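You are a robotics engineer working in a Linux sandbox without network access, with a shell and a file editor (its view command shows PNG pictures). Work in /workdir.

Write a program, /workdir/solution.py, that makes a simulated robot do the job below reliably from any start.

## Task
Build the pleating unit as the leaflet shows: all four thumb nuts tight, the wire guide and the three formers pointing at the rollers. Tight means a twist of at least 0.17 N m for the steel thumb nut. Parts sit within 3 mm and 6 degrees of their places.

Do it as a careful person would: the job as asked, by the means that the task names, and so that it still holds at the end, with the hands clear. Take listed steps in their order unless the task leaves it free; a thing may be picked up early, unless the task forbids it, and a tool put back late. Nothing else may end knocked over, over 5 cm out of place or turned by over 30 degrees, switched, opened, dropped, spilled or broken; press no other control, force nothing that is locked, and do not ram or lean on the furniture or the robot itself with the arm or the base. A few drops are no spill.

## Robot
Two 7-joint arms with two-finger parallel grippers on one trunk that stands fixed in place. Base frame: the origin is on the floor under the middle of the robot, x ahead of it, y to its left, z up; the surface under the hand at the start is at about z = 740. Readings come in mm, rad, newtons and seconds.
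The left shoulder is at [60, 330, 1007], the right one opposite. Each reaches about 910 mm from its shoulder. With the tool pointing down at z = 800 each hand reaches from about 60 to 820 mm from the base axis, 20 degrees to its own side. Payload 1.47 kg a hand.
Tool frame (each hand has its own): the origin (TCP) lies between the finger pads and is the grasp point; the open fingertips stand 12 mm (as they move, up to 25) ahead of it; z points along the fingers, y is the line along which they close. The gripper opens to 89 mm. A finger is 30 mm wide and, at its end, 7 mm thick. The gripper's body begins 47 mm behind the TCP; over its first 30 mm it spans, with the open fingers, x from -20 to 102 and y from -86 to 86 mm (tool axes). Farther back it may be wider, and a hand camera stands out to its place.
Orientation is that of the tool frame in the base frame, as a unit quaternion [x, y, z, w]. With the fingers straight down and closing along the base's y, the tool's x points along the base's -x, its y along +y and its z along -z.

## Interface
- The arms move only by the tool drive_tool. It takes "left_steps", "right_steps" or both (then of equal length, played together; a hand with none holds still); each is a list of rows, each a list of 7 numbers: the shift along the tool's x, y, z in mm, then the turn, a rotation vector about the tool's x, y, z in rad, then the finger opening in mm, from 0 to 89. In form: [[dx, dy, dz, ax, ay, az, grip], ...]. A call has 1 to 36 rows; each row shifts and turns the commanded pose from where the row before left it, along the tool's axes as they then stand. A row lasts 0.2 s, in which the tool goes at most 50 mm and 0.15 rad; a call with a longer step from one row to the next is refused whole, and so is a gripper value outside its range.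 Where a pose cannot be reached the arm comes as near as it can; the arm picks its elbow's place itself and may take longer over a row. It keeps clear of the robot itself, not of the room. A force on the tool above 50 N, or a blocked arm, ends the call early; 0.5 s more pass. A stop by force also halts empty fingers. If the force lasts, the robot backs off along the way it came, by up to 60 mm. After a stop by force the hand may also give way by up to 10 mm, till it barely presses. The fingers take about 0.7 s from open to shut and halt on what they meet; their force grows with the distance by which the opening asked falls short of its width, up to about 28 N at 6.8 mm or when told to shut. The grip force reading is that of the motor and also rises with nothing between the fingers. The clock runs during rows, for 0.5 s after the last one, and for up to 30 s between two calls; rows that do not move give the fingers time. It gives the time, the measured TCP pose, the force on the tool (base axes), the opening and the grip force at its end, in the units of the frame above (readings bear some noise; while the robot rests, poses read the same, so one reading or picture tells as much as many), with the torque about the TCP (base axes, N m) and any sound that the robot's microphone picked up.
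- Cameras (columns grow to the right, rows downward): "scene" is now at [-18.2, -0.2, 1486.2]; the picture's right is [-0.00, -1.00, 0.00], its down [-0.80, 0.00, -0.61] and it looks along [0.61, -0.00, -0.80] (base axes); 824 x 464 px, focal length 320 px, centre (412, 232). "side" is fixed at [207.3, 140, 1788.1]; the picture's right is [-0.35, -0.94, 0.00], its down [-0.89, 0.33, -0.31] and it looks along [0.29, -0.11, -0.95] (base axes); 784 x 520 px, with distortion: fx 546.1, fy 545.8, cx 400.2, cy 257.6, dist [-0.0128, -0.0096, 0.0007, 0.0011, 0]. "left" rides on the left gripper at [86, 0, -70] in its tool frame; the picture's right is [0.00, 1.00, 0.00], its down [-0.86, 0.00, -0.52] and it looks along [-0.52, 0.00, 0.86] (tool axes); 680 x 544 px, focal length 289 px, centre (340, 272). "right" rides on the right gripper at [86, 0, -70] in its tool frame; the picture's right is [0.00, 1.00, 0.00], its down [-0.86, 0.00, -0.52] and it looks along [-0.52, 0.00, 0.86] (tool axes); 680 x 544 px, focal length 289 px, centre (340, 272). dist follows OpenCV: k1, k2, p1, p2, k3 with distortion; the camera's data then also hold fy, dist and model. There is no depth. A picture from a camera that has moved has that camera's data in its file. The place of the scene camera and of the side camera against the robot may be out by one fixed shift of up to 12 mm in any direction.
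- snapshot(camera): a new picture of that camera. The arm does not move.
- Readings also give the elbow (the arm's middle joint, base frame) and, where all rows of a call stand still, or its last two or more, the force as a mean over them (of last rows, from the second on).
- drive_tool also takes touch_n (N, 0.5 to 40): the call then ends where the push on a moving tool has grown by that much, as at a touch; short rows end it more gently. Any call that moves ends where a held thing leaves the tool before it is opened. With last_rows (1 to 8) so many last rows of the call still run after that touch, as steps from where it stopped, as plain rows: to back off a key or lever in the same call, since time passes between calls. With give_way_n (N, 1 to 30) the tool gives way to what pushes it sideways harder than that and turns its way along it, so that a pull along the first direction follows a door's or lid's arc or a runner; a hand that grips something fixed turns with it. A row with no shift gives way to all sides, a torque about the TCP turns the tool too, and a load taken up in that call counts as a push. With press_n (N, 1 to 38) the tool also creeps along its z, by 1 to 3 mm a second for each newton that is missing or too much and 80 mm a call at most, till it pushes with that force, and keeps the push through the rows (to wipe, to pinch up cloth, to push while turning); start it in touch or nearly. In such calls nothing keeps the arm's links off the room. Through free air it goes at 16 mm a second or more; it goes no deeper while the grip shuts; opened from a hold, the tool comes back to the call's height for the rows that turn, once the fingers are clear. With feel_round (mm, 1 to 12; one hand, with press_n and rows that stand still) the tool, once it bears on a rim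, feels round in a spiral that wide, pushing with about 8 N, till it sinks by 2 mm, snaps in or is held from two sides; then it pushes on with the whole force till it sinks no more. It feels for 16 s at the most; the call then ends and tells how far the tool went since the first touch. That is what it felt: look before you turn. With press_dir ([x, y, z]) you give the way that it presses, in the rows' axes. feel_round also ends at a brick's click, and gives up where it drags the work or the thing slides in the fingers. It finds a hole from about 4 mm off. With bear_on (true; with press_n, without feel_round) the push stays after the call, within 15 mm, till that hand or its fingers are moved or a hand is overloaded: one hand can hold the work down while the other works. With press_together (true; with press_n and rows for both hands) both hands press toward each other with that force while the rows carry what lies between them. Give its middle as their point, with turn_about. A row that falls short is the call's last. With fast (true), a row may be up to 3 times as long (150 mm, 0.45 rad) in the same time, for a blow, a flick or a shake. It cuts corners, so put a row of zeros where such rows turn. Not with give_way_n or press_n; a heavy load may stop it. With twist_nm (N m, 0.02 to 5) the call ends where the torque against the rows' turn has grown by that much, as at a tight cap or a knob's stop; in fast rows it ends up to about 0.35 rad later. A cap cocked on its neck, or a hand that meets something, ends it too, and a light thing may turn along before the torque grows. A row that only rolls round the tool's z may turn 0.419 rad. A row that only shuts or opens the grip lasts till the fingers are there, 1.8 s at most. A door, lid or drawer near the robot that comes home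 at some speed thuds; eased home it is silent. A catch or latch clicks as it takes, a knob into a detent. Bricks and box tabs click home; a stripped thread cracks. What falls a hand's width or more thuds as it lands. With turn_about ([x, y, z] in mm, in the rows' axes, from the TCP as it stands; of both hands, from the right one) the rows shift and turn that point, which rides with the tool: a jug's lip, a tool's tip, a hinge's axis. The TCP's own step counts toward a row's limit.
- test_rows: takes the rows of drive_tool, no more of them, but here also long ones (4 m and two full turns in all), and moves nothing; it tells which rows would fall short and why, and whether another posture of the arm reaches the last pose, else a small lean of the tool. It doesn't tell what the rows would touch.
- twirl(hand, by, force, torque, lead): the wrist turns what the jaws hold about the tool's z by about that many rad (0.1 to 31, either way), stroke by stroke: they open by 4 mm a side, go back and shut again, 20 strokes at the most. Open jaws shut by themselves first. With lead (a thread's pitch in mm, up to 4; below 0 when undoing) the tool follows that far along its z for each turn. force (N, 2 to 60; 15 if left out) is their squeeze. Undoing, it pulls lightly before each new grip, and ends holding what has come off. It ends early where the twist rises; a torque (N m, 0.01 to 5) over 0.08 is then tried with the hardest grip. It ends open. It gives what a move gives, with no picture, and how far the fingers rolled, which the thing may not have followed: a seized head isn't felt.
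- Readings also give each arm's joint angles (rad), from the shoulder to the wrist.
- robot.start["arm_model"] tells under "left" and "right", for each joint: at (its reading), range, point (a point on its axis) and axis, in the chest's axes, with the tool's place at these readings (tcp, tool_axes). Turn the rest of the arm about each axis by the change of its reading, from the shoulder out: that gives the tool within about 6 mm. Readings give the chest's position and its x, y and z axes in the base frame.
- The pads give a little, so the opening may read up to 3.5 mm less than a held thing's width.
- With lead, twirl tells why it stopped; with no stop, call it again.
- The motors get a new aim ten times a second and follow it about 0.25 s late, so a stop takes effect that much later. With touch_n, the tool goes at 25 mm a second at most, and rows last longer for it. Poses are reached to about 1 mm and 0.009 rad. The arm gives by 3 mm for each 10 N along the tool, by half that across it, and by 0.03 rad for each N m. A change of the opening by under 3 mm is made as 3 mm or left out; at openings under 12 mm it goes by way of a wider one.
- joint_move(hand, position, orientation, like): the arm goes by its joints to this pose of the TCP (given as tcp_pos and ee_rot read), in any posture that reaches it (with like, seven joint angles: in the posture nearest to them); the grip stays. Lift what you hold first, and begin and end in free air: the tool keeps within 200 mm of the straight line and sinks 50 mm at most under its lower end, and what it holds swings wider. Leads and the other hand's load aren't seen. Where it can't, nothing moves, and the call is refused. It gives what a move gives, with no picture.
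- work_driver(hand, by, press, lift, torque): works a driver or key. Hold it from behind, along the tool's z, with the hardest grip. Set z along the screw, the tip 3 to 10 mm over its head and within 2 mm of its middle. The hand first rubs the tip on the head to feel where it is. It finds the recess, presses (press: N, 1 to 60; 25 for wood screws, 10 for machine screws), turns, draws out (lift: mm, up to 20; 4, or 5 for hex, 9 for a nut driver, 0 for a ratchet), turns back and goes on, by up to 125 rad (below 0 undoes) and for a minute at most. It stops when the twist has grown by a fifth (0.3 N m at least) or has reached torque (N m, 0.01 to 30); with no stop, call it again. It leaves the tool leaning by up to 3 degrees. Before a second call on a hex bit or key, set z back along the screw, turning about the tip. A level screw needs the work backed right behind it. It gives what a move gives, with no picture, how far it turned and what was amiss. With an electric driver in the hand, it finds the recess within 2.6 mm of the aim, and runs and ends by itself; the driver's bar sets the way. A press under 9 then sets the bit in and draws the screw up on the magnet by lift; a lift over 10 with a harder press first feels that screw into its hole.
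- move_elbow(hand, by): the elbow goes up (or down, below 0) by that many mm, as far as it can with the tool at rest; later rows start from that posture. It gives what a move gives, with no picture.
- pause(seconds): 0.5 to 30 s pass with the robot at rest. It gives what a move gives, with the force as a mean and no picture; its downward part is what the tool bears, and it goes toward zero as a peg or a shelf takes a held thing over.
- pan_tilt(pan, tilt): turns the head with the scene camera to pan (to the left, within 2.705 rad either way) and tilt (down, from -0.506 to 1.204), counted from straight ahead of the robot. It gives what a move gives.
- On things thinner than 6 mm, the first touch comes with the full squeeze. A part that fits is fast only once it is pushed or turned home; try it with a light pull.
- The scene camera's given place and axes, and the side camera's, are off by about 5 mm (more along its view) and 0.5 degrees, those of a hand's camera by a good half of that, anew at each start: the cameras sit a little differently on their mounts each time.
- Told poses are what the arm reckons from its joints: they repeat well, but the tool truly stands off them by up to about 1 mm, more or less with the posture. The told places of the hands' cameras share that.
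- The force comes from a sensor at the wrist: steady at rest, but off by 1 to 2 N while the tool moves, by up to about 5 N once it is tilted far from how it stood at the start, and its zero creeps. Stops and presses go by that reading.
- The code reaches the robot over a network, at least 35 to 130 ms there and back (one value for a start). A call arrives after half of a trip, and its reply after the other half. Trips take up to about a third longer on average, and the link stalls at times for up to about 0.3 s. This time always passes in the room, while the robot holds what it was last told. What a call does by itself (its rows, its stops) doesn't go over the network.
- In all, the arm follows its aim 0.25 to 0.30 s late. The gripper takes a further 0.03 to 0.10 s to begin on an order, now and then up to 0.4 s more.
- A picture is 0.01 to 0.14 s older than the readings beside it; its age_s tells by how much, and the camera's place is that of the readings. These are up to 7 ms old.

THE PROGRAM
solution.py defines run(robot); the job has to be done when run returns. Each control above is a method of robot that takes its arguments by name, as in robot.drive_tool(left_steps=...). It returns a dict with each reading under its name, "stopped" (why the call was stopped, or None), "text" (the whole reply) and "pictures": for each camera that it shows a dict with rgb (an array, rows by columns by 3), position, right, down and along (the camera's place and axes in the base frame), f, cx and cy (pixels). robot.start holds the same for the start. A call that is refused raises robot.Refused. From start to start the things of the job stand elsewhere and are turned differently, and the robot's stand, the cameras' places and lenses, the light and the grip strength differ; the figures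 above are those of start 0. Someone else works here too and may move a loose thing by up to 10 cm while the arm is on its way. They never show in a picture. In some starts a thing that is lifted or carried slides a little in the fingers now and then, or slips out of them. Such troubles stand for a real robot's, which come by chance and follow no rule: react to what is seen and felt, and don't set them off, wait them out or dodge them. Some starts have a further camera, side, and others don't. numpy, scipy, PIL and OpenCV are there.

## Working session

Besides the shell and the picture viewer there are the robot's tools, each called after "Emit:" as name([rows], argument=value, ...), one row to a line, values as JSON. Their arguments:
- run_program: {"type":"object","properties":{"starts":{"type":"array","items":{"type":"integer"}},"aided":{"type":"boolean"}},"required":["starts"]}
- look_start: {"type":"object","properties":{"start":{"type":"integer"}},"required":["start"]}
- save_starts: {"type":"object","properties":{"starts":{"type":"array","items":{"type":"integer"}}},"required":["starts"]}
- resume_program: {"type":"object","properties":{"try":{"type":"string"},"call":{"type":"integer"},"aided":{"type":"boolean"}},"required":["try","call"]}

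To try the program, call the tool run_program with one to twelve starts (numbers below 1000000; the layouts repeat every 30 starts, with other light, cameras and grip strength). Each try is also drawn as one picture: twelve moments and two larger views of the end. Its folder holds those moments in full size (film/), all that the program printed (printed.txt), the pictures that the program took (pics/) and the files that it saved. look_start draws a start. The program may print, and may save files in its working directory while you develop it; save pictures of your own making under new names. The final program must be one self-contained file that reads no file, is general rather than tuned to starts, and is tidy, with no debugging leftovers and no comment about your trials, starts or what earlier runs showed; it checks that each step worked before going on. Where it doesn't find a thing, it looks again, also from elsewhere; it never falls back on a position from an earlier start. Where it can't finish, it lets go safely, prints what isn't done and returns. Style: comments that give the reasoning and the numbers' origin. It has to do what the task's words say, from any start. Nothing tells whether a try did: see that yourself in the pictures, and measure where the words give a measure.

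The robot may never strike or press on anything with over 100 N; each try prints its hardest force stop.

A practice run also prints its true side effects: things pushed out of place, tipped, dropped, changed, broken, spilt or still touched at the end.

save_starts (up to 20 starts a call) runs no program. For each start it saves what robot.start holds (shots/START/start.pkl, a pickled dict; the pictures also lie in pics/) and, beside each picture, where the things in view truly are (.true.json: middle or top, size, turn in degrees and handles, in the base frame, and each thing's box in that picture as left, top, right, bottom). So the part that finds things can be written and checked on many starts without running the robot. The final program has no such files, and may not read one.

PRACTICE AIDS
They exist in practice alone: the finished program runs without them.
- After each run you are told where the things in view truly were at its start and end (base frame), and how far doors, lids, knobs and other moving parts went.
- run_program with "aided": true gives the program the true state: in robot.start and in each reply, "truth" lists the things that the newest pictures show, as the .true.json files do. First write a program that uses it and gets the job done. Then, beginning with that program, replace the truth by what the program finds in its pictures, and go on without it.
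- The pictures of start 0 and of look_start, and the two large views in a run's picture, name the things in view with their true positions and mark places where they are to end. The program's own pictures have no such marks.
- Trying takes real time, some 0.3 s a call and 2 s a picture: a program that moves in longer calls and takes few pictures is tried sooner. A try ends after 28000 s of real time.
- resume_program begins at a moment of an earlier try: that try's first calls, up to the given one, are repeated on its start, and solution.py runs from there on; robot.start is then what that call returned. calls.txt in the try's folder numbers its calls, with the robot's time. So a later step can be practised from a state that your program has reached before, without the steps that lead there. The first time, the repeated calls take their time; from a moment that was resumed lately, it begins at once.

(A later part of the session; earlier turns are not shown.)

```bash
cd /workdir && wc -l src/*.py && cat src/a_head.py src/f_plan.py
```

```text
   91 src/a_head.py
  241 src/b_shapes.py
  291 src/c_view.py
  285 src/d_world.py
  197 src/e_hand.py
  302 src/f_plan.py
  443 src/g_job.py
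 1850 total
"""Builds the pleating unit as its leaflet shows.

Order: gold saddles, bare roller, black saddles, red roller, blue saddles, four
thumb nuts, then the three formers and the wire guide.

All seeing is done with the hand cameras, by laying models of the parts over the
pictures: colour gives a first guess, edges the exact pose. Units: mm, rad, N, s.
Poses are 4 x 4 matrices. Sizes of parts were measured in hand-camera pictures.
"""
import re
from dataclasses import dataclass, field
from functools import lru_cache
from itertools import cycle, islice, product

import cv2
import numpy as np
from scipy.optimize import least_squares
from scipy.spatial.transform import Rotation

TABLE = 740.0                # height of the table, from the task's description
SIDES = {"left": 1, "right": -1}
X, Y, Z = np.eye(3)


# ---------------------------------------------------------------- poses

def pose(at=(0, 0, 0), turn=(0, 0, 0)):
    """A pose from a place and a rotation vector."""
    T = np.eye(4)
    T[:3, :3] = cv2.Rodrigues(np.asarray(turn, float))[0]
    T[:3, 3] = at
    return T


def pose_of_axes(at, x, y, z):
    T = np.eye(4)
    T[:3] = np.column_stack([x, y, z, at])
    return T


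def inv(T):
    out = np.eye(4)
    out[:3, :3] = T[:3, :3].T
    out[:3, 3] = -T[:3, 3] @ T[:3, :3]
    return out


def apply(T, points):
    return np.asarray(points, float) @ T[:3, :3].T + T[:3, 3]


def shifted(T, by):
    """The pose moved along the base axes."""
    out = T.copy()
    out[:3, 3] += by
    return out


def at_height(T, z):
    return shifted(T, (z - T[2, 3]) * Z)


def rotvec(T):
    return Rotation.from_matrix(T[:3, :3]).as_rotvec()


def heading(v):
    return np.arctan2(v[1], v[0])


def wrap(turn):
    return (turn + np.pi) % (2 * np.pi) - np.pi


def unit(v):
    return v / (np.linalg.norm(v, axis=-1, keepdims=True) + 1e-12)


def distance(A, B):
    return np.linalg.norm(A[:3, 3] - B[:3, 3])


def angle(A, B):
    return np.arccos(np.clip((np.sum(A[:3, :3] * B[:3, :3]) - 1) / 2, -1, 1))


def downward(at, yaw):
    """Fingers straight down; at yaw 0 the camera is on the robot's side of the hand."""
    return pose(at, yaw * Z) @ np.diag([-1.0, 1, -1, 1])


# ---------------------------------------------------------------- choosing grips

FLOOR_GAP = 2.3              # under the fingers: the arm is off by 1 mm, and so may the part's height be


@dataclass(eq=False)
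class Seat:
    """A part's place in the unit, in the plate's frame."""
    kind: Kind
    T: np.ndarray
    entry: float             # how far over its seat the part's underside meets the stud or peg
    name: str


def build_order():
    """The leaflet's steps. Within a step the order is free."""
    ends = {"left": STUD_Y, "right": -STUD_Y}
    crosswise = np.pi / 2 * Z
    base = PLATE_TOP + 0.5       # the face lies that much over the bevelled edge that pictures show

    def saddles(kind, foot, height):
        return [Seat(kind, pose((NIP_X, y, base + foot + height / 2), crosswise),
                     STUD_TOP - base - foot, f"{side} {kind.name}") for side, y in ends.items()]

    def roller(kind, axis):
        # The journals (10 mm thick) have to pass between the studs from their tops on.
        return [Seat(kind, pose((NIP_X, 0, base + axis), crosswise), STUD_TOP - base - axis + 5, kind.name)]

    nuts = [Seat(NUT, pose((x, y, base + 77)), STUD_TOP - base - 70, f"{row} {side} thumb nut")
            for row, x in zip(("near", "far"), STUD_X) for side, y in ends.items()]
    formers = [[Seat(kind, pose((PEG_X, y, base), -crosswise), PEG_TOP - base, kind.name)]
               for kind, y in ((PURPLE_FORMER, -66), (GREEN_FORMER, -22), (YELLOW_FORMER, 22), (WIRE_GUIDE, 66))]
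    return [saddles(GOLD_SADDLE, 0, 22), roller(BARE_ROLLER, 22), saddles(BLACK_SADDLE, 22, 32),
            roller(RED_ROLLER, 54), saddles(BLUE_SADDLE, 54, 16), nuts, *formers]


@dataclass
class Grip:
    G: np.ndarray            # the tool's pose in the part's frame
    width: float
    cost: float
    square: bool             # the pads lie flat on the part, so its pose in the hand is known


def grips_for(kind):
    """All ways to pinch a kind's main solid: closing axis, lean about it, depth and sideways offset."""
    centre, half = kind.shape.solids[0].box
    half = abs(centre[:3, :3]) @ half
    closing = {"saddle": ((0, 0), (1, 1.5), (2, 1.5)), "former": ((0, 0), (1, 1.5), (2, 1.5)),
               "roller": ((1, 0),), "nut": ((0, 0),)}[kind.family]
    grips = []
    for axis, cost in closing:
        width = 2 * half[axis] + (kind.family == "former" and axis == 2) * 3
        # Points of the pinched face; on a round part, of the line that the pads touch.
        extent = half * (np.arange(3) != axis) * {"nut": (0, 0, 1), "roller": (1, 0, 0)}.get(kind.family, 1)
        face = np.stack(np.meshgrid(*(np.linspace(-e, e, int(e) + 1) for e in extent)), -1).reshape(-1, 3)
        home = -Z if axis != 2 else -X
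        for y in (np.eye(3)[axis], -np.eye(3)[axis]):
            for lean in np.radians(np.arange(-180, 180, 7.5)):
                z = pose(turn=lean * y)[:3, :3] @ home
                x = np.cross(y, z)
                # Leant far, a finger's corner would meet the table unless the finger is set aside.
                for aside in {"roller": (0,), "nut": (0, -7, 7, -11, 11, -15)}.get(kind.family, (0, -7, 7, -11, 11)):
                    under = face[abs(face @ x - aside) < 13]
                    if not len(under):
                        continue
                    first = (under @ z).min()
                    # Depth of the pads past the first point they cover. 13 mm holds well.
                    for depth in (9, 11) if kind.family == "roller" else (18, 13, 11, 9, 7):
                        at = centre[:3, 3] + aside * x + (first + depth - tip_reach(width)) * z
                        price = cost + 0.008 * aside ** 2 + 0.15 * max(0, 13 - depth) + 0.01 * abs(18 - depth)
                        grips.append(Grip(pose_of_axes(at, x, y, z), width, price, True))
                        if kind.family == "former" and not aside and depth == 13:
                            # Far away, a lean across the pads may be the only one that gains reach.
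                            for roll in (-0.26, -0.13, 0.13, 0.26):
                                about = pose((0, 0, tip_reach(width) - 6))
                                G = grips[-1].G if grips[-1].square else pose_of_axes(at, x, y, z)
                                grips.append(Grip(G @ about @ pose(turn=roll * X) @ inv(about), width,
                                                  price + 3 + 8 * abs(roll), False))
    return grips


def same_poses(kind, T):
    """The poses that a round part at T may as well be taken to have."""
    if kind is NUT:
        return [T @ pose(turn=a * Z) for a in np.arange(0, np.pi, np.pi / 12)]
    if kind.family == "roller":
        return [T @ pose(turn=a * X) for a in np.radians(np.arange(-52.5, 53, 7.5))]
    return [T]


def nearest_twin(kind, T, other):
    """The pose that looks the same as T and is turned least against the other."""
    T = min((T @ twin for twin in kind.twins), key=lambda T: angle(T, other))
    if kind.family in ("nut", "roller"):
        a, b = (P[:3, 2 if kind is NUT else 0] for P in (other, T))
        if a @ b > 0.5:
            T = shifted(pose(turn=np.cross(a, b)) @ shifted(other, -other[:3, 3]), T[:3, 3])
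    return T


@dataclass
class Plan:
    hand: Hand
    part: Part
    grip: Grip
    G: np.ndarray            # the tool's pose in the frame of the part as it lies
    opening: float           # of the fingers on their way in
    cost: float
    seat: Seat = None        # where it goes: a seat, or a spot on the table
    goal: np.ndarray = None  # the tool's pose there, for a seat in the plate's frame
    drop: float = 0.0        # how far over its place the part has to be let go

    @property
    def seated(self):
        """The part's pose in its seat, in the plate's frame."""
        return self.goal @ inv(self.G)


class Planner:
    def __init__(self, world, hands):
        self.world, self.hands = world, hands
        self.grips = {kind.name: grips_for(kind) for kind in KINDS}
        self.failed = []         # (hand, tool pose) of grips that didn't work

    def room(self, tool, openings, obstacles, floor):
        """Least gap round the hand, down at the part and on its straight way there."""
        if min(lowest(tool, opening) for opening in openings) < floor + FLOOR_GAP:
            return -1.0
        gap = clearance([b for opening in openings for b in hand_boxes(tool, opening)], obstacles)
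        if gap > 0:
            way = [b for back in (20, 45, 75, 110) for b in hand_boxes(tool @ pose((0, 0, -back)), max(openings))]
            gap = min(gap, clearance(way, obstacles))
        return gap

    def pick_room(self, part, tool, width, opening):
        obstacles = self.world.obstacles(but=part)
        gap = self.room(tool, (width, opening), obstacles, self.world.floor(part.T[:3, 3]))
        own = clearance(hand_boxes(tool, width + 5), part.boxes()[1:] if part.kind.family == "former" else [])
        return gap if own > 0 else -1.0

    def picks(self, part, hands=None):
        """Ways to take the part up, cheapest first; room round the hand isn't checked yet."""
        grips = self.grips[part.kind.name]
        G = np.array([g.G for g in grips])
        plans = []
        for T in same_poses(part.kind, part.T):
            tools = T @ G
            lean = np.arccos(np.clip(-tools[:, 2, 2], -1, 1))
            # The camera stands out on the tool's +x side and mustn't be leant toward the table.
            usable = (lean < 1.2) & (tools[:, 2, 0] > -0.5) & ((abs(tools[:, 2, 1]) < 0.3) | (part.kind.family == "roller"))
            for i in np.flatnonzero(usable):
                if lowest(tools[i], grips[i].width) < TABLE + FLOOR_GAP:
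                    continue
                own_lean = np.arccos(np.clip(-grips[i].G[2, 2], -1, 1))
                if part.kind.family == "roller" and own_lean > 0.55:
                    continue
                for hand in hands or self.hands:
                    if hand.spare_reach(tools[i]) > 5:
                        cost = grips[i].cost + 3 * lean[i] + 3 * own_lean * (part.kind.family == "roller")
                        cost += 0.15 * abs(hand.last_joint(tools[i])) + 0.3 * (hand.spare_reach(tools[i]) < 20)
                        cost += 2 * sum(h is hand and distance(F, tools[i]) < 12 and angle(F, tools[i]) < 0.3
                                        for h, F in self.failed)
                        plans.append(Plan(hand, part, grips[i], inv(part.T) @ tools[i], 0, cost))
        return sorted(plans, key=lambda p: p.cost)

    def can_pick(self, plan):
        """Checks reach and room, and sets the opening: as wide as there is room for."""
        tool = plan.part.T @ plan.G
        if not (plan.hand.reaches(tool) and plan.hand.reaches(backed_off(tool))):
            return False
        for spare, needed in ((18, 4.0), (11, 2.5), (7, 1.5)):
            plan.opening = min(WIDE, plan.grip.width + spare)
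            if self.pick_room(plan.part, tool, plan.grip.width, plan.opening) > needed:
                return True
        return False

    def can_seat(self, plan, seat):
        """Checks that the hand can bring the part to the seat in this grip, and notes how."""
        kind, hand, grip = seat.kind, plan.hand, plan.grip
        if not grip.square:
            return False
        if kind is NUT:      # it is turned about the tool's z, so it must be held on that axis
            if np.linalg.norm(grip.G[:2, 3]) > 0.1 or grip.G[2, 2] > -0.999:
                return False
            goals = [seat.T @ pose(turn=a * Z) @ grip.G for a in (np.pi / 2, -np.pi / 2)]
            goals = [g for g in goals if g[0, 0] > 0]
        else:
            goals = [seat.T @ twin @ grip.G for twin in kind.twins]
        plate, obstacles = self.world.plate, self.world.obstacles(but=plan.part)
        for goal in sorted(goals, key=lambda g: abs(hand.last_joint(plate @ g))):
            tool = plate @ goal
            if tool[2, 2] > -0.85 or not (hand.reaches(tool) and hand.reaches(shifted(tool, (seat.entry + 14) * Z))):
                continue
            # A saddle slides down its studs by itself, so it may be let go a little early.
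            for drop in range(0, 13, 2) if kind.family == "saddle" else (0,):
                if self.room(shifted(tool, drop * Z), (grip.width + 7,), obstacles, TABLE + PLATE_TOP) > 1.2:
                    plan.seat, plan.goal, plan.drop = seat, goal, drop
                    return True
        return False

    def direct(self, parts, seats, hands=None):
        """The best way to take one of the parts straight to one of the seats, or None."""
        best, tried = None, {}
        for plan in sorted((p for part in parts for p in self.picks(part, hands)), key=lambda p: p.cost):
            if plan.cost > (best.cost if best else 3.6):
                break
            key = (plan.hand.side, id(plan.grip))
            if key not in tried:
                near = sorted(seats, key=lambda s: -plan.hand.sign * s.T[1, 3])
                tried[key] = any(self.can_seat(plan, seat) for seat in near) and (plan.seat, plan.goal, plan.drop)
            if tried[key] and self.can_pick(plan):
                plan.seat, plan.goal, plan.drop = tried[key]
                plan.cost += 0.1 * plan.drop + 0.4 * (plan.opening < min(WIDE, plan.grip.width + 12))
                if best is None or plan.cost < best.cost:
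                    best = plan
        return best

    def spots(self, part, towards):
        """Free places on the table in easy reach, the roomiest and nearest first."""
        x0, x1, y0, y1 = self.world.area(90)
        x, y = np.meshgrid(np.arange(max(x0, 340), 640, 25), np.arange(max(y0, -430), min(y1, 430), 25))
        grid = np.column_stack([x.ravel(), y.ravel(), np.full(x.size, TABLE + 8)])
        free = np.min([np.linalg.norm(np.maximum(abs(apply(inv(B), grid)) - half, 0), axis=1)
                       for B, half in self.world.obstacles(but=part)], 0)
        size = np.linalg.norm(part.kind.shape.corners(np.eye(4))[:, :2], axis=1).max()
        cost = (np.linalg.norm(grid - towards, axis=1) + 0.3 * np.linalg.norm(grid - part.T[:3, 3], axis=1)
                - 6 * np.minimum(free - size, 35))
        order = [i for i in np.argsort(cost) if free[i] > min(size, 60) + 8]
        kept = []
        for i in order:
            if all(np.linalg.norm(grid[i] - k) > 45 for k in kept):
                kept.append(grid[i] * (1, 1, 0) + TABLE * Z)
        return kept

    def put_downs(self, plan, rest, towards):
        """Poses of the part on the table, resting that way, that this grip allows."""
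        part, hand, shape = plan.part, plan.hand, plan.part.kind.shape
        obstacles = self.world.obstacles(but=part)
        yaws = np.arange(0, 2 * np.pi, np.pi / 6)
        for spot in self.spots(part, towards):
            poses = [pose(spot, yaw * Z) @ rest for yaw in yaws]
            for T in sorted(poses, key=lambda T: abs(hand.last_joint(T @ plan.G))):
                tool = shifted(T @ plan.G, plan.drop * Z)
                if not (hand.reaches(tool) and hand.reaches(backed_off(tool))):
                    continue
                gap = self.room(tool, (plan.grip.width, min(WIDE, plan.grip.width + 14)), obstacles, TABLE - 1)
                if gap > 10 and clearance(shape.boxes(T), obstacles) > 12:
                    yield T

    def turnings(self, parts, turns):
        """Picks after which a part can be set down that many regrips from upright, each with that rest."""
        found = []
        for part in parts:
            kind = part.kind
            rests = [resting(kind.shape, up) for up, t in kind.all_ups if t == turns]
            for plan in self.picks(part):
                if (kind.family, turns) in (("roller", 0), ("nut", 1)):      # a round part rests on any side
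                    up = -plan.G[:3, 2] * ((1, 1, 0) if kind is NUT else (0, 1, 1))
                    rests = [resting(kind.shape, up)] if np.linalg.norm(up) > 0.35 else []
                for rest in rests:
                    tool = rest @ plan.G
                    drop = max(0, FLOOR_GAP - 0.5 - lowest(tool, plan.grip.width))
                    # A nut is too small for the fingers to clear the table both before and after a quarter turn.
                    if tool[2, 2] < -0.35 and abs(tool[2, 1]) < 0.3 and drop <= 10 * (kind is NUT):
                        cost = plan.cost + 4 * np.arccos(min(1, -tool[2, 2])) ** 2 + 0.5 * drop
                        found.append((cost, plan, rest, drop))
        for _, plan, rest, drop in sorted(found, key=lambda f: f[0]):
            if self.can_pick(plan):
                plan.drop = drop
                yield plan, rest

    def relay(self, parts, seats):
        """A way to set a part down where it can be taken to a seat from, or at least nearer to upright."""
        towards = min(((self.world.plate @ s.T)[:3, 3] for s in seats),
                      key=lambda at: np.linalg.norm(at - parts[0].T[:3, 3]))
        towards = np.array([towards[0] - 180, 0.6 * towards[1], TABLE])
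        for turns in (0, 1, 2):
            for plan, rest in islice(self.turnings(parts, turns), 8):
                for T in islice(self.put_downs(plan, rest, towards), 24):
                    if self.leads_on(plan.part, T, seats, turns):
                        plan.goal = shifted(T @ plan.G, plan.drop * Z)
                        return plan
        return None

    def leads_on(self, part, T, seats, turns):
        """Whether the part, if it lay at T, could be taken to a seat or turned nearer to upright."""
        lying, part.T = part.T, T
        try:
            if turns:
                return any(next(self.turnings([part], fewer), None) for fewer in range(turns))
            plan = self.direct([part], seats)
            return plan is not None and plan.cost < 2.2
        finally:
            part.T = lying


def backed_off(tool):
    """The pose on the tool's own axis from which the hand looks at a part and travels."""
    return tool @ pose((0, 0, -np.clip((TRAVEL - tool[2, 3]) / -tool[2, 2], 0, 150)))
```

```bash
cd /workdir && cat src/b_shapes.py src/e_hand.py
```

```text
# ---------------------------------------------------------------- shapes

BARE, RED, ORANGE, AMBER, GREEN, BLUE, PURPLE, BLACK, SLATE, STEEL, UNSEEN = range(1, 12)


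def rectangle(x0, x1, y0, y1):
    return np.array([[x0, y0], [x1, y0], [x1, y1], [x0, y1]], float)


def circle(radius, x=0.0, y=0.0, sides=32):
    a = np.arange(sides) * 2 * np.pi / sides
    return np.column_stack([x + radius * np.cos(a), y + radius * np.sin(a)])


@dataclass
class Solid:
    corners: np.ndarray
    planes: np.ndarray       # rows (n, d); inside is where n . p < d
    box: tuple               # pose and half sizes of a box round it
    paint: int


class Shape:
    """Convex prisms for outline and collisions, and points along the edges a camera can see."""

    def __init__(self, step=3.0, long=False):
        self.step = step
        self.long = long         # only its ends tell where it is along its own x
        self.solids, self.holes = [], []
        self.edges = np.zeros((0, 4, 3))   # point, direction, normals of the two faces

    def line(self, a, b, normal, other=None):
        a, b = np.asarray(a, float), np.asarray(b, float)
        count = max(1, round(np.linalg.norm(b - a) / self.step))
        rows = np.empty((count, 4, 3))
        rows[:, 0] = a + (np.arange(count)[:, None] + 0.5) / count * (b - a)
        rows[:, 1:] = unit(b - a), normal, normal if other is None else other
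        self.edges = np.concatenate([self.edges, rows])

    def trace(self, points, normal, closed=True):
        """A line drawn on a face."""
        for i in range(0 if closed else 1, len(points)):
            self.line(points[i - 1], points[i], normal)

    def hole(self, outline, z, normal):
        ring = np.column_stack([outline, np.full(len(outline), z)])
        self.holes.append((ring, normal))
        self.trace(ring, normal)

    def prism(self, outline, z0, z1, paint, T=np.eye(4), rims=(True, True)):
        """Outline (anticlockwise) drawn out from z0 to z1, then placed by T."""
        n = len(outline)
        rings = [apply(T, np.column_stack([outline, np.full(n, z)])) for z in (z0, z1)]
        up = T[:3, 2]
        walls = unit(np.cross(rings[0] - np.roll(rings[0], 1, 0), up))
        for i in range(n):
            self.line(rings[0][i], rings[1][i], walls[i], walls[(i + 1) % n])
            for ring, cap, drawn in zip(rings, (-up, up), rims):
                if drawn:
                    self.line(ring[i - 1], ring[i], walls[i], cap)
        normals = np.vstack([walls, -up, up])
        reach = (normals * np.vstack([rings[0], rings[0][0], rings[1][0]])).sum(1)
        low, high = np.r_[outline.min(0), z0], np.r_[outline.max(0), z1]
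        self.solids.append(Solid(np.vstack(rings), np.column_stack([normals, reach]),
                                 (T @ pose((low + high) / 2), (high - low) / 2), paint))
        return self

    def boxes(self, T):
        return [(T @ s.box[0], s.box[1]) for s in self.solids]

    def corners(self, T):
        return apply(T, np.vstack([s.corners for s in self.solids]))


PLATE_TOP = 13.3             # over the table; the plate's frame is on the table under its middle
PLATE_HALF = (77.2, 129.65)
STUD_X, STUD_Y, STUD_TOP = (9.5, 61.5), 112.0, 101.0
PEG_X, PEG_TOP = -50.5, 28.0
NIP_X = sum(STUD_X) / 2      # the rollers lie midway between the studs


def plate_shape():
    shape = Shape(step=5.0)
    w, l = PLATE_HALF
    shape.prism(rectangle(-w, w, -l, l), 2.3, PLATE_TOP, SLATE)
    for x in STUD_X:
        for y in (-STUD_Y, STUD_Y):
            shape.prism(circle(3.9, x, y, 24), PLATE_TOP, STUD_TOP - 0.5, STEEL, rims=(False, False))
    for y in (-66, -22, 22, 66):
        outline = rectangle(PEG_X - 5, PEG_X + 5, y - 5, y + 5)
        shape.prism(outline, PLATE_TOP, PEG_TOP - 1, STEEL, rims=(False, False))
    return shape


def saddle_shape(height, paint, notches):
    """Long side along y, origin in the middle; notches: +1 on top, -1 underneath."""
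    shape = Shape(step=2.0).prism(rectangle(-8, 8, -36, 36), -height / 2, height / 2, paint)
    for side in (-1, 1):
        for y in (-26, 26):
            shape.hole(circle(4.5, 0, y, 20), side * height / 2, side * Z)
    for side in notches:
        z = side * height / 2
        at = shape.edges[:, 0]
        shape.edges = shape.edges[(abs(at[:, 1]) > 5.5) | (abs(at[:, 2] - z) > 0.1)]
        a = np.linspace(0, np.pi, 9)
        for s in (-1, 1):
            shape.line((-8, s * 5.3, z), (8, s * 5.3, z), side * Z)
            arc = np.column_stack([np.full(9, s * 8), 5.3 * np.cos(a), z - side * 5.3 * np.sin(a)])
            shape.trace(arc, s * X, closed=False)
    return shape


def nut_shape():
    """A knurled head on a narrower collar."""
    shape = Shape().prism(circle(12), -3, 7, STEEL).prism(circle(8.5), -7, -3, STEEL)
    for side in (-1, 1):
        shape.hole(circle(4.15, sides=20), side * 7, side * Z)
    return shape


def roller_shape(paint):
    """Axis along x: journals, shoulders and the body."""
    shape, along_x = Shape(step=4.0, long=True), pose(turn=np.pi / 2 * Y)
    shape.prism(circle(16), -84.2, 84.2, paint, along_x)
    for radius, a, b in ((8, 84.2, 103), (5, 103, 124)):
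        shape.prism(circle(radius), a, b, STEEL, along_x, rims=(False, True))
        shape.prism(circle(radius), -b, -a, STEEL, along_x, rims=(True, False))
    return shape


def former_shape(height, paint, tube=False):
    """A block on a square socket, origin under its middle; blade or tube on top, toward +y."""
    shape = Shape(step=2.0).prism(rectangle(-12, 12, -12, 12), 0, height, paint)
    shape.hole(rectangle(-5.3, 5.3, -5.3, 5.3), 0, -Z)
    if tube:
        return shape.prism(circle(2.5, sides=16), -11, 50, STEEL, pose((0, 0, height + 2.5), -np.pi / 2 * X))
    blade = np.array([[-11, -10], [11, -10], [11, 20], [2, 50], [-11, 50]], float)
    return shape.prism(blade, height, height + 1.2, STEEL, rims=(False, True))


def resting(shape, up):
    """The pose on a floor at z = 0 in which the shape's own direction `up` points upward."""
    up = unit(np.asarray(up, float))
    axis = unit(np.cross(up, Z)) if abs(up[2]) < 0.999 else Y
    T = pose(turn=axis * np.arccos(up[2]))
    return shifted(T, -shape.corners(T)[:, 2].min() * Z)


@dataclass(eq=False)
class Kind:
    name: str
    family: str
    count: int
    shape: Shape
    ups: list                # own directions that can point up at rest, each with the regrips that right it
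    twins: list = field(default_factory=lambda: [np.eye(4)])   # turns that leave it looking the same

    def __post_init__(self):
        self.paint = self.shape.solids[0].paint
        self.rests = [resting(self.shape, up) for up, _ in self.ups]
        self.all_ups = [(twin[:3, :3] @ unit(up), turns) for up, turns in self.ups for twin in self.twins]

    def turns(self, T):
        """How many regrips a part at this pose is from upright; a half more if it leans on something."""
        up, turns = max(self.all_ups, key=lambda u: T[2, :3] @ u[0])
        if self.family == "roller":
            up, turns = unit(T[2, :3] * (0, 1, 1)), 0
        elif self.family == "nut" and abs(T[2, 2]) < 0.7:
            up, turns = unit(T[2, :3] * (1, 1, 0)), 1
        return turns + 0.5 * (T[2, :3] @ up < 0.995)


def former(name, height, paint, tube=False):
    on_its_nose = np.array([0, -height, 38])
    ups = [(Z, 0), (Y, 1), (on_its_nose, 1), (X, 2), (-X, 2), (-Z, 2)]
    return Kind(name, "former", 1, former_shape(height, paint, tube), ups)


HALF_TURNS = [np.eye(4)] + [pose(turn=np.pi * axis) for axis in (Z, X, Y)]
SADDLE_UPS = [(Z, 0), (X, 1), (Y, 1), (-Z, 2)]
GOLD_SADDLE = Kind("gold saddle", "saddle", 2, saddle_shape(22, AMBER, (1,)), SADDLE_UPS, HALF_TURNS[:2])
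BLACK_SADDLE = Kind("black saddle", "saddle", 2, saddle_shape(32, BLACK, (1, -1)), SADDLE_UPS[:3], HALF_TURNS)
BLUE_SADDLE = Kind("blue saddle", "saddle", 2, saddle_shape(16, BLUE, (-1,)), SADDLE_UPS, HALF_TURNS[:2])
BARE_ROLLER = Kind("bare roller", "roller", 1, roller_shape(STEEL), [(Z, 0)], HALF_TURNS[:2])
RED_ROLLER = Kind("red roller", "roller", 1, roller_shape(RED), [(Z, 0)], HALF_TURNS[:2])
NUT = Kind("thumb nut", "nut", 4, nut_shape(), [(Z, 0), (X, 1), (-Z, 2)])
PURPLE_FORMER = former("purple former", 28, PURPLE)
GREEN_FORMER = former("green former", 31, GREEN)
YELLOW_FORMER = former("yellow former", 34, AMBER)
WIRE_GUIDE = former("orange wire guide", 36.2, ORANGE, tube=True)
# Steel parts come last: they are looked for in what the coloured ones leave unexplained.
KINDS = [RED_ROLLER, GOLD_SADDLE, BLUE_SADDLE, WIRE_GUIDE, YELLOW_FORMER, GREEN_FORMER,
         PURPLE_FORMER, BLACK_SADDLE, BARE_ROLLER, NUT]
PLATE = plate_shape()

CAMERA_AT = np.array([86.0, 0, -70])     # in the tool frame, from the task's description


def tip_reach(opening):
    """How far the fingertips stand ahead of the TCP; found by touching the table."""
    return float(np.interp(opening, [0, 16, 24, 32, 50, 72, 89], [24.3, 25.1, 25.1, 24.7, 22.8, 18, 12.3]))


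def box(low, high):
    low, high = np.minimum(low, high), np.maximum(low, high)
    return pose((low + high) / 2), (high - low) / 2


def finger_boxes(opening):
    """Each finger in the tool frame: thin tip, thicker pad, and the linkage behind it."""
    tip, y = tip_reach(opening), opening / 2
    return [b for s in (-1, 1) for b in (
        box((-15, s * y, tip - 14), (15, s * (y + 7), tip)),
        box((-16, s * y, tip - 52), (16, s * (y + 15), tip - 14)),
        box((-16, s * 8, -47), (16, s * (0.68 * y + 56), tip - 48)))]


# The rest of the hand: the body's first 30 mm and the camera as the task gives them, then
# the wider motor housing and wrist as they look in the scene camera.
BODY_BOXES = [box((-20, -60, -77), (20, 60, -47)), box((20, -20, -110), (103, 20, -47)),
              box((-40, -60, -110), (40, 60, -77)), box((-62, -50, -290), (50, 50, -110))]


def clearance(boxes, others):
    """Least gap between two sets of boxes (separating axes); below 0 they overlap."""
    if not others:
        return np.inf
    (A, a), (B, b) = ([np.array(column) for column in zip(*group)] for group in (boxes, others))
    between = B[None, :, :3, 3] - A[:, None, :3, 3]
    near = np.linalg.norm(between, axis=2) < np.linalg.norm(a, axis=1)[:, None] + np.linalg.norm(b, axis=1) + 30
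    i, j = np.nonzero(near)
    if not len(i):
        return 30.0
    u, v = A[i, :3, :3].transpose(0, 2, 1), B[j, :3, :3].transpose(0, 2, 1)
    axes = unit(np.concatenate([u, v, np.cross(u[:, :, None], v[:, None]).reshape(-1, 9, 3)], 1))
    gap = (abs(axes @ between[i, j][:, :, None]) - abs(axes @ A[i, :3, :3]) @ a[i][:, :, None]
           - abs(axes @ B[j, :3, :3]) @ b[j][:, :, None])[:, :, 0]
    gap[np.linalg.norm(axes, axis=2) < 0.5] = -np.inf     # parallel edges give no axis
    return min(30.0, gap.max(1).min())


# ---------------------------------------------------------------- moving a hand

TRAVEL = TABLE + 160         # TCP height at which fingers and a held part clear the studs by 20 mm
WIDE = 89.0


class Trouble(Exception):
    """A step did not work; the job puts things in order and tries again."""


class Slipped(Trouble):
    """The held part has left the fingers."""


def between(A, B, share):
    """The pose that share of the way from A to B."""
    T = A @ pose(turn=share * rotvec(inv(A) @ B))
    T[:3, 3] = A[:3, 3] + share * (B[:3, 3] - A[:3, 3])
    return T


def lean_and_yaw(T):
    """A tool pose as a lean (rotation vector, level) from fingers-down, and the yaw before that lean."""
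    axis = np.cross(-Z, T[:3, 2])
    lean = unit(axis) * np.arctan2(np.linalg.norm(axis), -T[2, 2])
    return lean, heading(-(pose(turn=-lean) @ T)[:3, 0])


def hand_boxes(T, opening):
    return [(T @ B, half) for B, half in finger_boxes(opening) + BODY_BOXES]


@lru_cache(maxsize=None)
def hand_corners(opening):
    signs = np.array(list(product((-1, 1), repeat=3)))
    return np.vstack([apply(B, signs * half) for B, half in hand_boxes(np.eye(4), opening)])


def lowest(tools, opening):
    """The height of the hand's lowest corner, for one tool pose or a stack of them."""
    return (tools[..., 2, :3] @ hand_corners(float(opening)).T).min(-1) + tools[..., 2, 3]


class Hand:
    def __init__(self, robot, side, state):
        self.robot, self.side, self.sign = robot, side, SIDES[side]
        self.state = state       # the latest readings, shared by both hands
        self.shoulder = np.add(state["chest position"], robot.start["arm_model"][side]["point"][0])
        self.aim = self.tool     # the commanded pose, which rows start from
        self.grip = WIDE
        self.mount = self.tint = self.plate = None
        self.held = self.hold = None     # the part in the fingers, and its pose in the tool frame
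        self.parked = False

    def read(self, name):
        return self.state[f"{self.side}_{name}"]

    @property
    def tool(self):
        return pose(self.read("tcp_pos"), Rotation.from_quat(self.read("ee_rot")).as_rotvec())

    # ---- what the arm can do

    def bearing(self, T):
        """Direction from the shoulder to the wrist."""
        return heading(apply(T, (0, 0, -247)) - self.shoulder)

    def last_joint(self, T):
        """Joint 7 with the elbow up: it is at its end (3.05) when the camera faces the elbow."""
        return wrap(self.sign * (lean_and_yaw(T)[1] - self.bearing(T)) - np.pi)

    def spare_reach(self, T):
        """From the arm model: the wrist lies 247 mm behind the TCP and 76 mm aside, 649 mm out at most."""
        x, y, z = apply(inv(T), self.shoulder)
        return 649 - np.hypot(np.hypot(x, y) - 76, z + 247)

    def reaches(self, T):
        outward = unit((T[:3, 3] - self.shoulder)[:2])
        return (self.spare_reach(T) > 5 and abs(self.last_joint(T)) < 2.55 and T[:2, 2] @ outward > -0.45
                and np.linalg.norm((apply(T, (0, 0, -247)) - self.shoulder)[:2]) > 240)

    def drawn_in(self, T, reach):
        """The pose, moved level toward the shoulder till it is within that distance."""
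        out = (T[:3, 3] - self.shoulder) * (1, 1, 0)
        return shifted(T, -unit(out) * max(0, np.linalg.norm(out) - reach))

    def sweep(self, start, goal, joint, step):
        """Poses along a straight way; the hand turns the way that keeps joint 7 (now `joint`) in range."""
        (lean0, yaw0), (lean1, yaw1) = lean_and_yaw(start), lean_and_yaw(goal)
        joint = joint + wrap(self.last_joint(start) - joint)
        turn = self.sign * (self.last_joint(goal) - joint) + wrap(self.bearing(goal) - self.bearing(start))
        turn += wrap(yaw1 - yaw0 - turn)
        if abs(wrap(turn)) < 0.1:
            turn = wrap(turn)
        # A row may go 50 mm and turn 0.15 rad; easing in and out peaks at 1.5 times the mean pace.
        count = max(distance(start, goal) / step, (abs(turn) + np.linalg.norm(lean1 - lean0)) / 0.14)
        count = int(1.5 * count) + 1
        t = np.arange(1, count + 1) / count
        return [shifted(pose(turn=lean0 + s * (lean1 - lean0)) @ downward((0, 0, 0), yaw0 + s * turn),
                        start[:3, 3] + s * (goal[:3, 3] - start[:3, 3])) for s in t * t * (3 - 2 * t)]

    def route(self, goals, step=48):
        poses, joint = [self.aim], self.read("joint angles")[6]
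        for goal in goals:
            poses += self.sweep(poses[-1], goal, joint, step)
            joint = self.last_joint(goal)
        return poses[1:]

    # ---- commands

    def call(self, control, **arguments):
        try:
            reply = getattr(self.robot, control)(**arguments)
        except self.robot.Refused as refusal:
            raise Trouble(f"{control} was refused: {refusal}") from refusal
        self.state.update({k: v for k, v in reply.items() if k != "pictures"})
        self.parked = False
        return reply["stopped"]

    def follow(self, poses, rest=0, **options):
        """Drives through the poses, a row each. Gives why it was stopped, or None."""
        poses = list(poses) + [poses[-1]] * rest
        for first in range(0, len(poses), 36):
            batch = poses[first:first + 36]
            steps = [inv(A) @ B for A, B in zip([self.aim] + batch, batch)]
            rows = [[*np.round(S[:3, 3], 4).tolist(), *np.round(rotvec(S), 6).tolist(), self.grip] for S in steps]
            stopped = self.call("drive_tool", **{f"{self.side}_steps": rows}, **options)
            miss = distance(batch[-1], self.tool)
            self.aim = self.tool if stopped or miss > 5 else batch[-1]
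            if not stopped and miss > 15 and "press_n" not in options:
                stopped = "it fell short"
            if self.held and ("left the tool" in (stopped or "") or self.read("opening") < 8):
                name, self.held = self.held.kind.name, None
                raise Slipped(f"the {name} slipped out of the fingers")
            if stopped:
                return stopped
        # The commanded pose isn't told; where the tool stands keeps the reckoning from drifting.
        self.aim = between(self.aim, self.tool, 0.3)
        return None

    def go(self, *goals, rest=1):
        """A move through free air."""
        stopped = self.follow(self.route(goals), rest)
        if stopped:
            raise Trouble(f"the {self.side} hand was stopped on its way: {stopped}")

    def line(self, goal, step):
        count = int(np.ceil(max(distance(self.aim, goal) / step, angle(self.aim, goal) / 0.1, 1)))
        return [between(self.aim, goal, (i + 1) / count) for i in range(count)]

    def creep(self, by, force, step=5.0):
        """Shifts the hand slowly till it is there or touches. Gives how much of the way is left."""
        goal = shifted(self.aim, by)
        end = self.tool[:3, 3] + by
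        stopped = self.follow(self.line(goal, step), touch_n=force)
        return max(0.01, (end - self.tool[:3, 3]) @ unit(by)) if stopped else 0.0

    def press(self, force, **options):
        """Pushes straight down with that force for two seconds."""
        down = (-self.tool[2, :3]).tolist()
        self.follow([self.aim] * 10, press_n=force, press_dir=down, **options)
        self.aim = self.tool

    def settle(self, goal, point):
        """Brings a point of the tool frame to its goal as exactly as the arm allows.

        The arm leaves out moves under about 1 mm, so each correction is made as a small detour.
        """
        for attempt in range(6):
            miss = apply(goal, point) - apply(self.tool, point)
            turn = angle(goal, self.tool)
            if np.linalg.norm(miss[:2]) < 0.25 + 0.06 * attempt and abs(miss[2]) < 1.2 and turn < 0.012:
                break
            end = self.aim @ inv(self.tool) @ goal if turn >= 0.012 else shifted(self.aim, miss)
            detour = shifted(end, (2.5, 2.5, 2.5))
            if self.follow(self.line(detour, 10) + [detour, end], rest=2):
                raise Trouble("the hand was stopped while lining up")

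        self.grip = float(np.clip(opening, 0, WIDE))
        self.call("drive_tool", **{f"{self.side}_steps": [[0, 0, 0, 0, 0, 0, self.grip]]})

    def straighten_up(self, goal):
        """Goes to a pose high in the air with the elbow up and joint 7 away from its ends."""
        like = [-self.sign * self.bearing(goal), -0.3, 0, 2.2, 0, 1.3, self.last_joint(goal)]
        try:
            self.call("joint_move", hand=self.side, position=goal[:3, 3].tolist(), like=[float(q) for q in like],
                      orientation=Rotation.from_matrix(goal[:3, :3]).as_quat().tolist())
        except Trouble:
            self.follow(self.route([goal]))
        self.aim = self.tool

    def snap(self):
        picture = self.robot.snapshot(camera=self.side)["pictures"][self.side]
        return View(picture, self.tool[:3, 3], max(self.read("opening"), 0), self.mount, self.tint)
```

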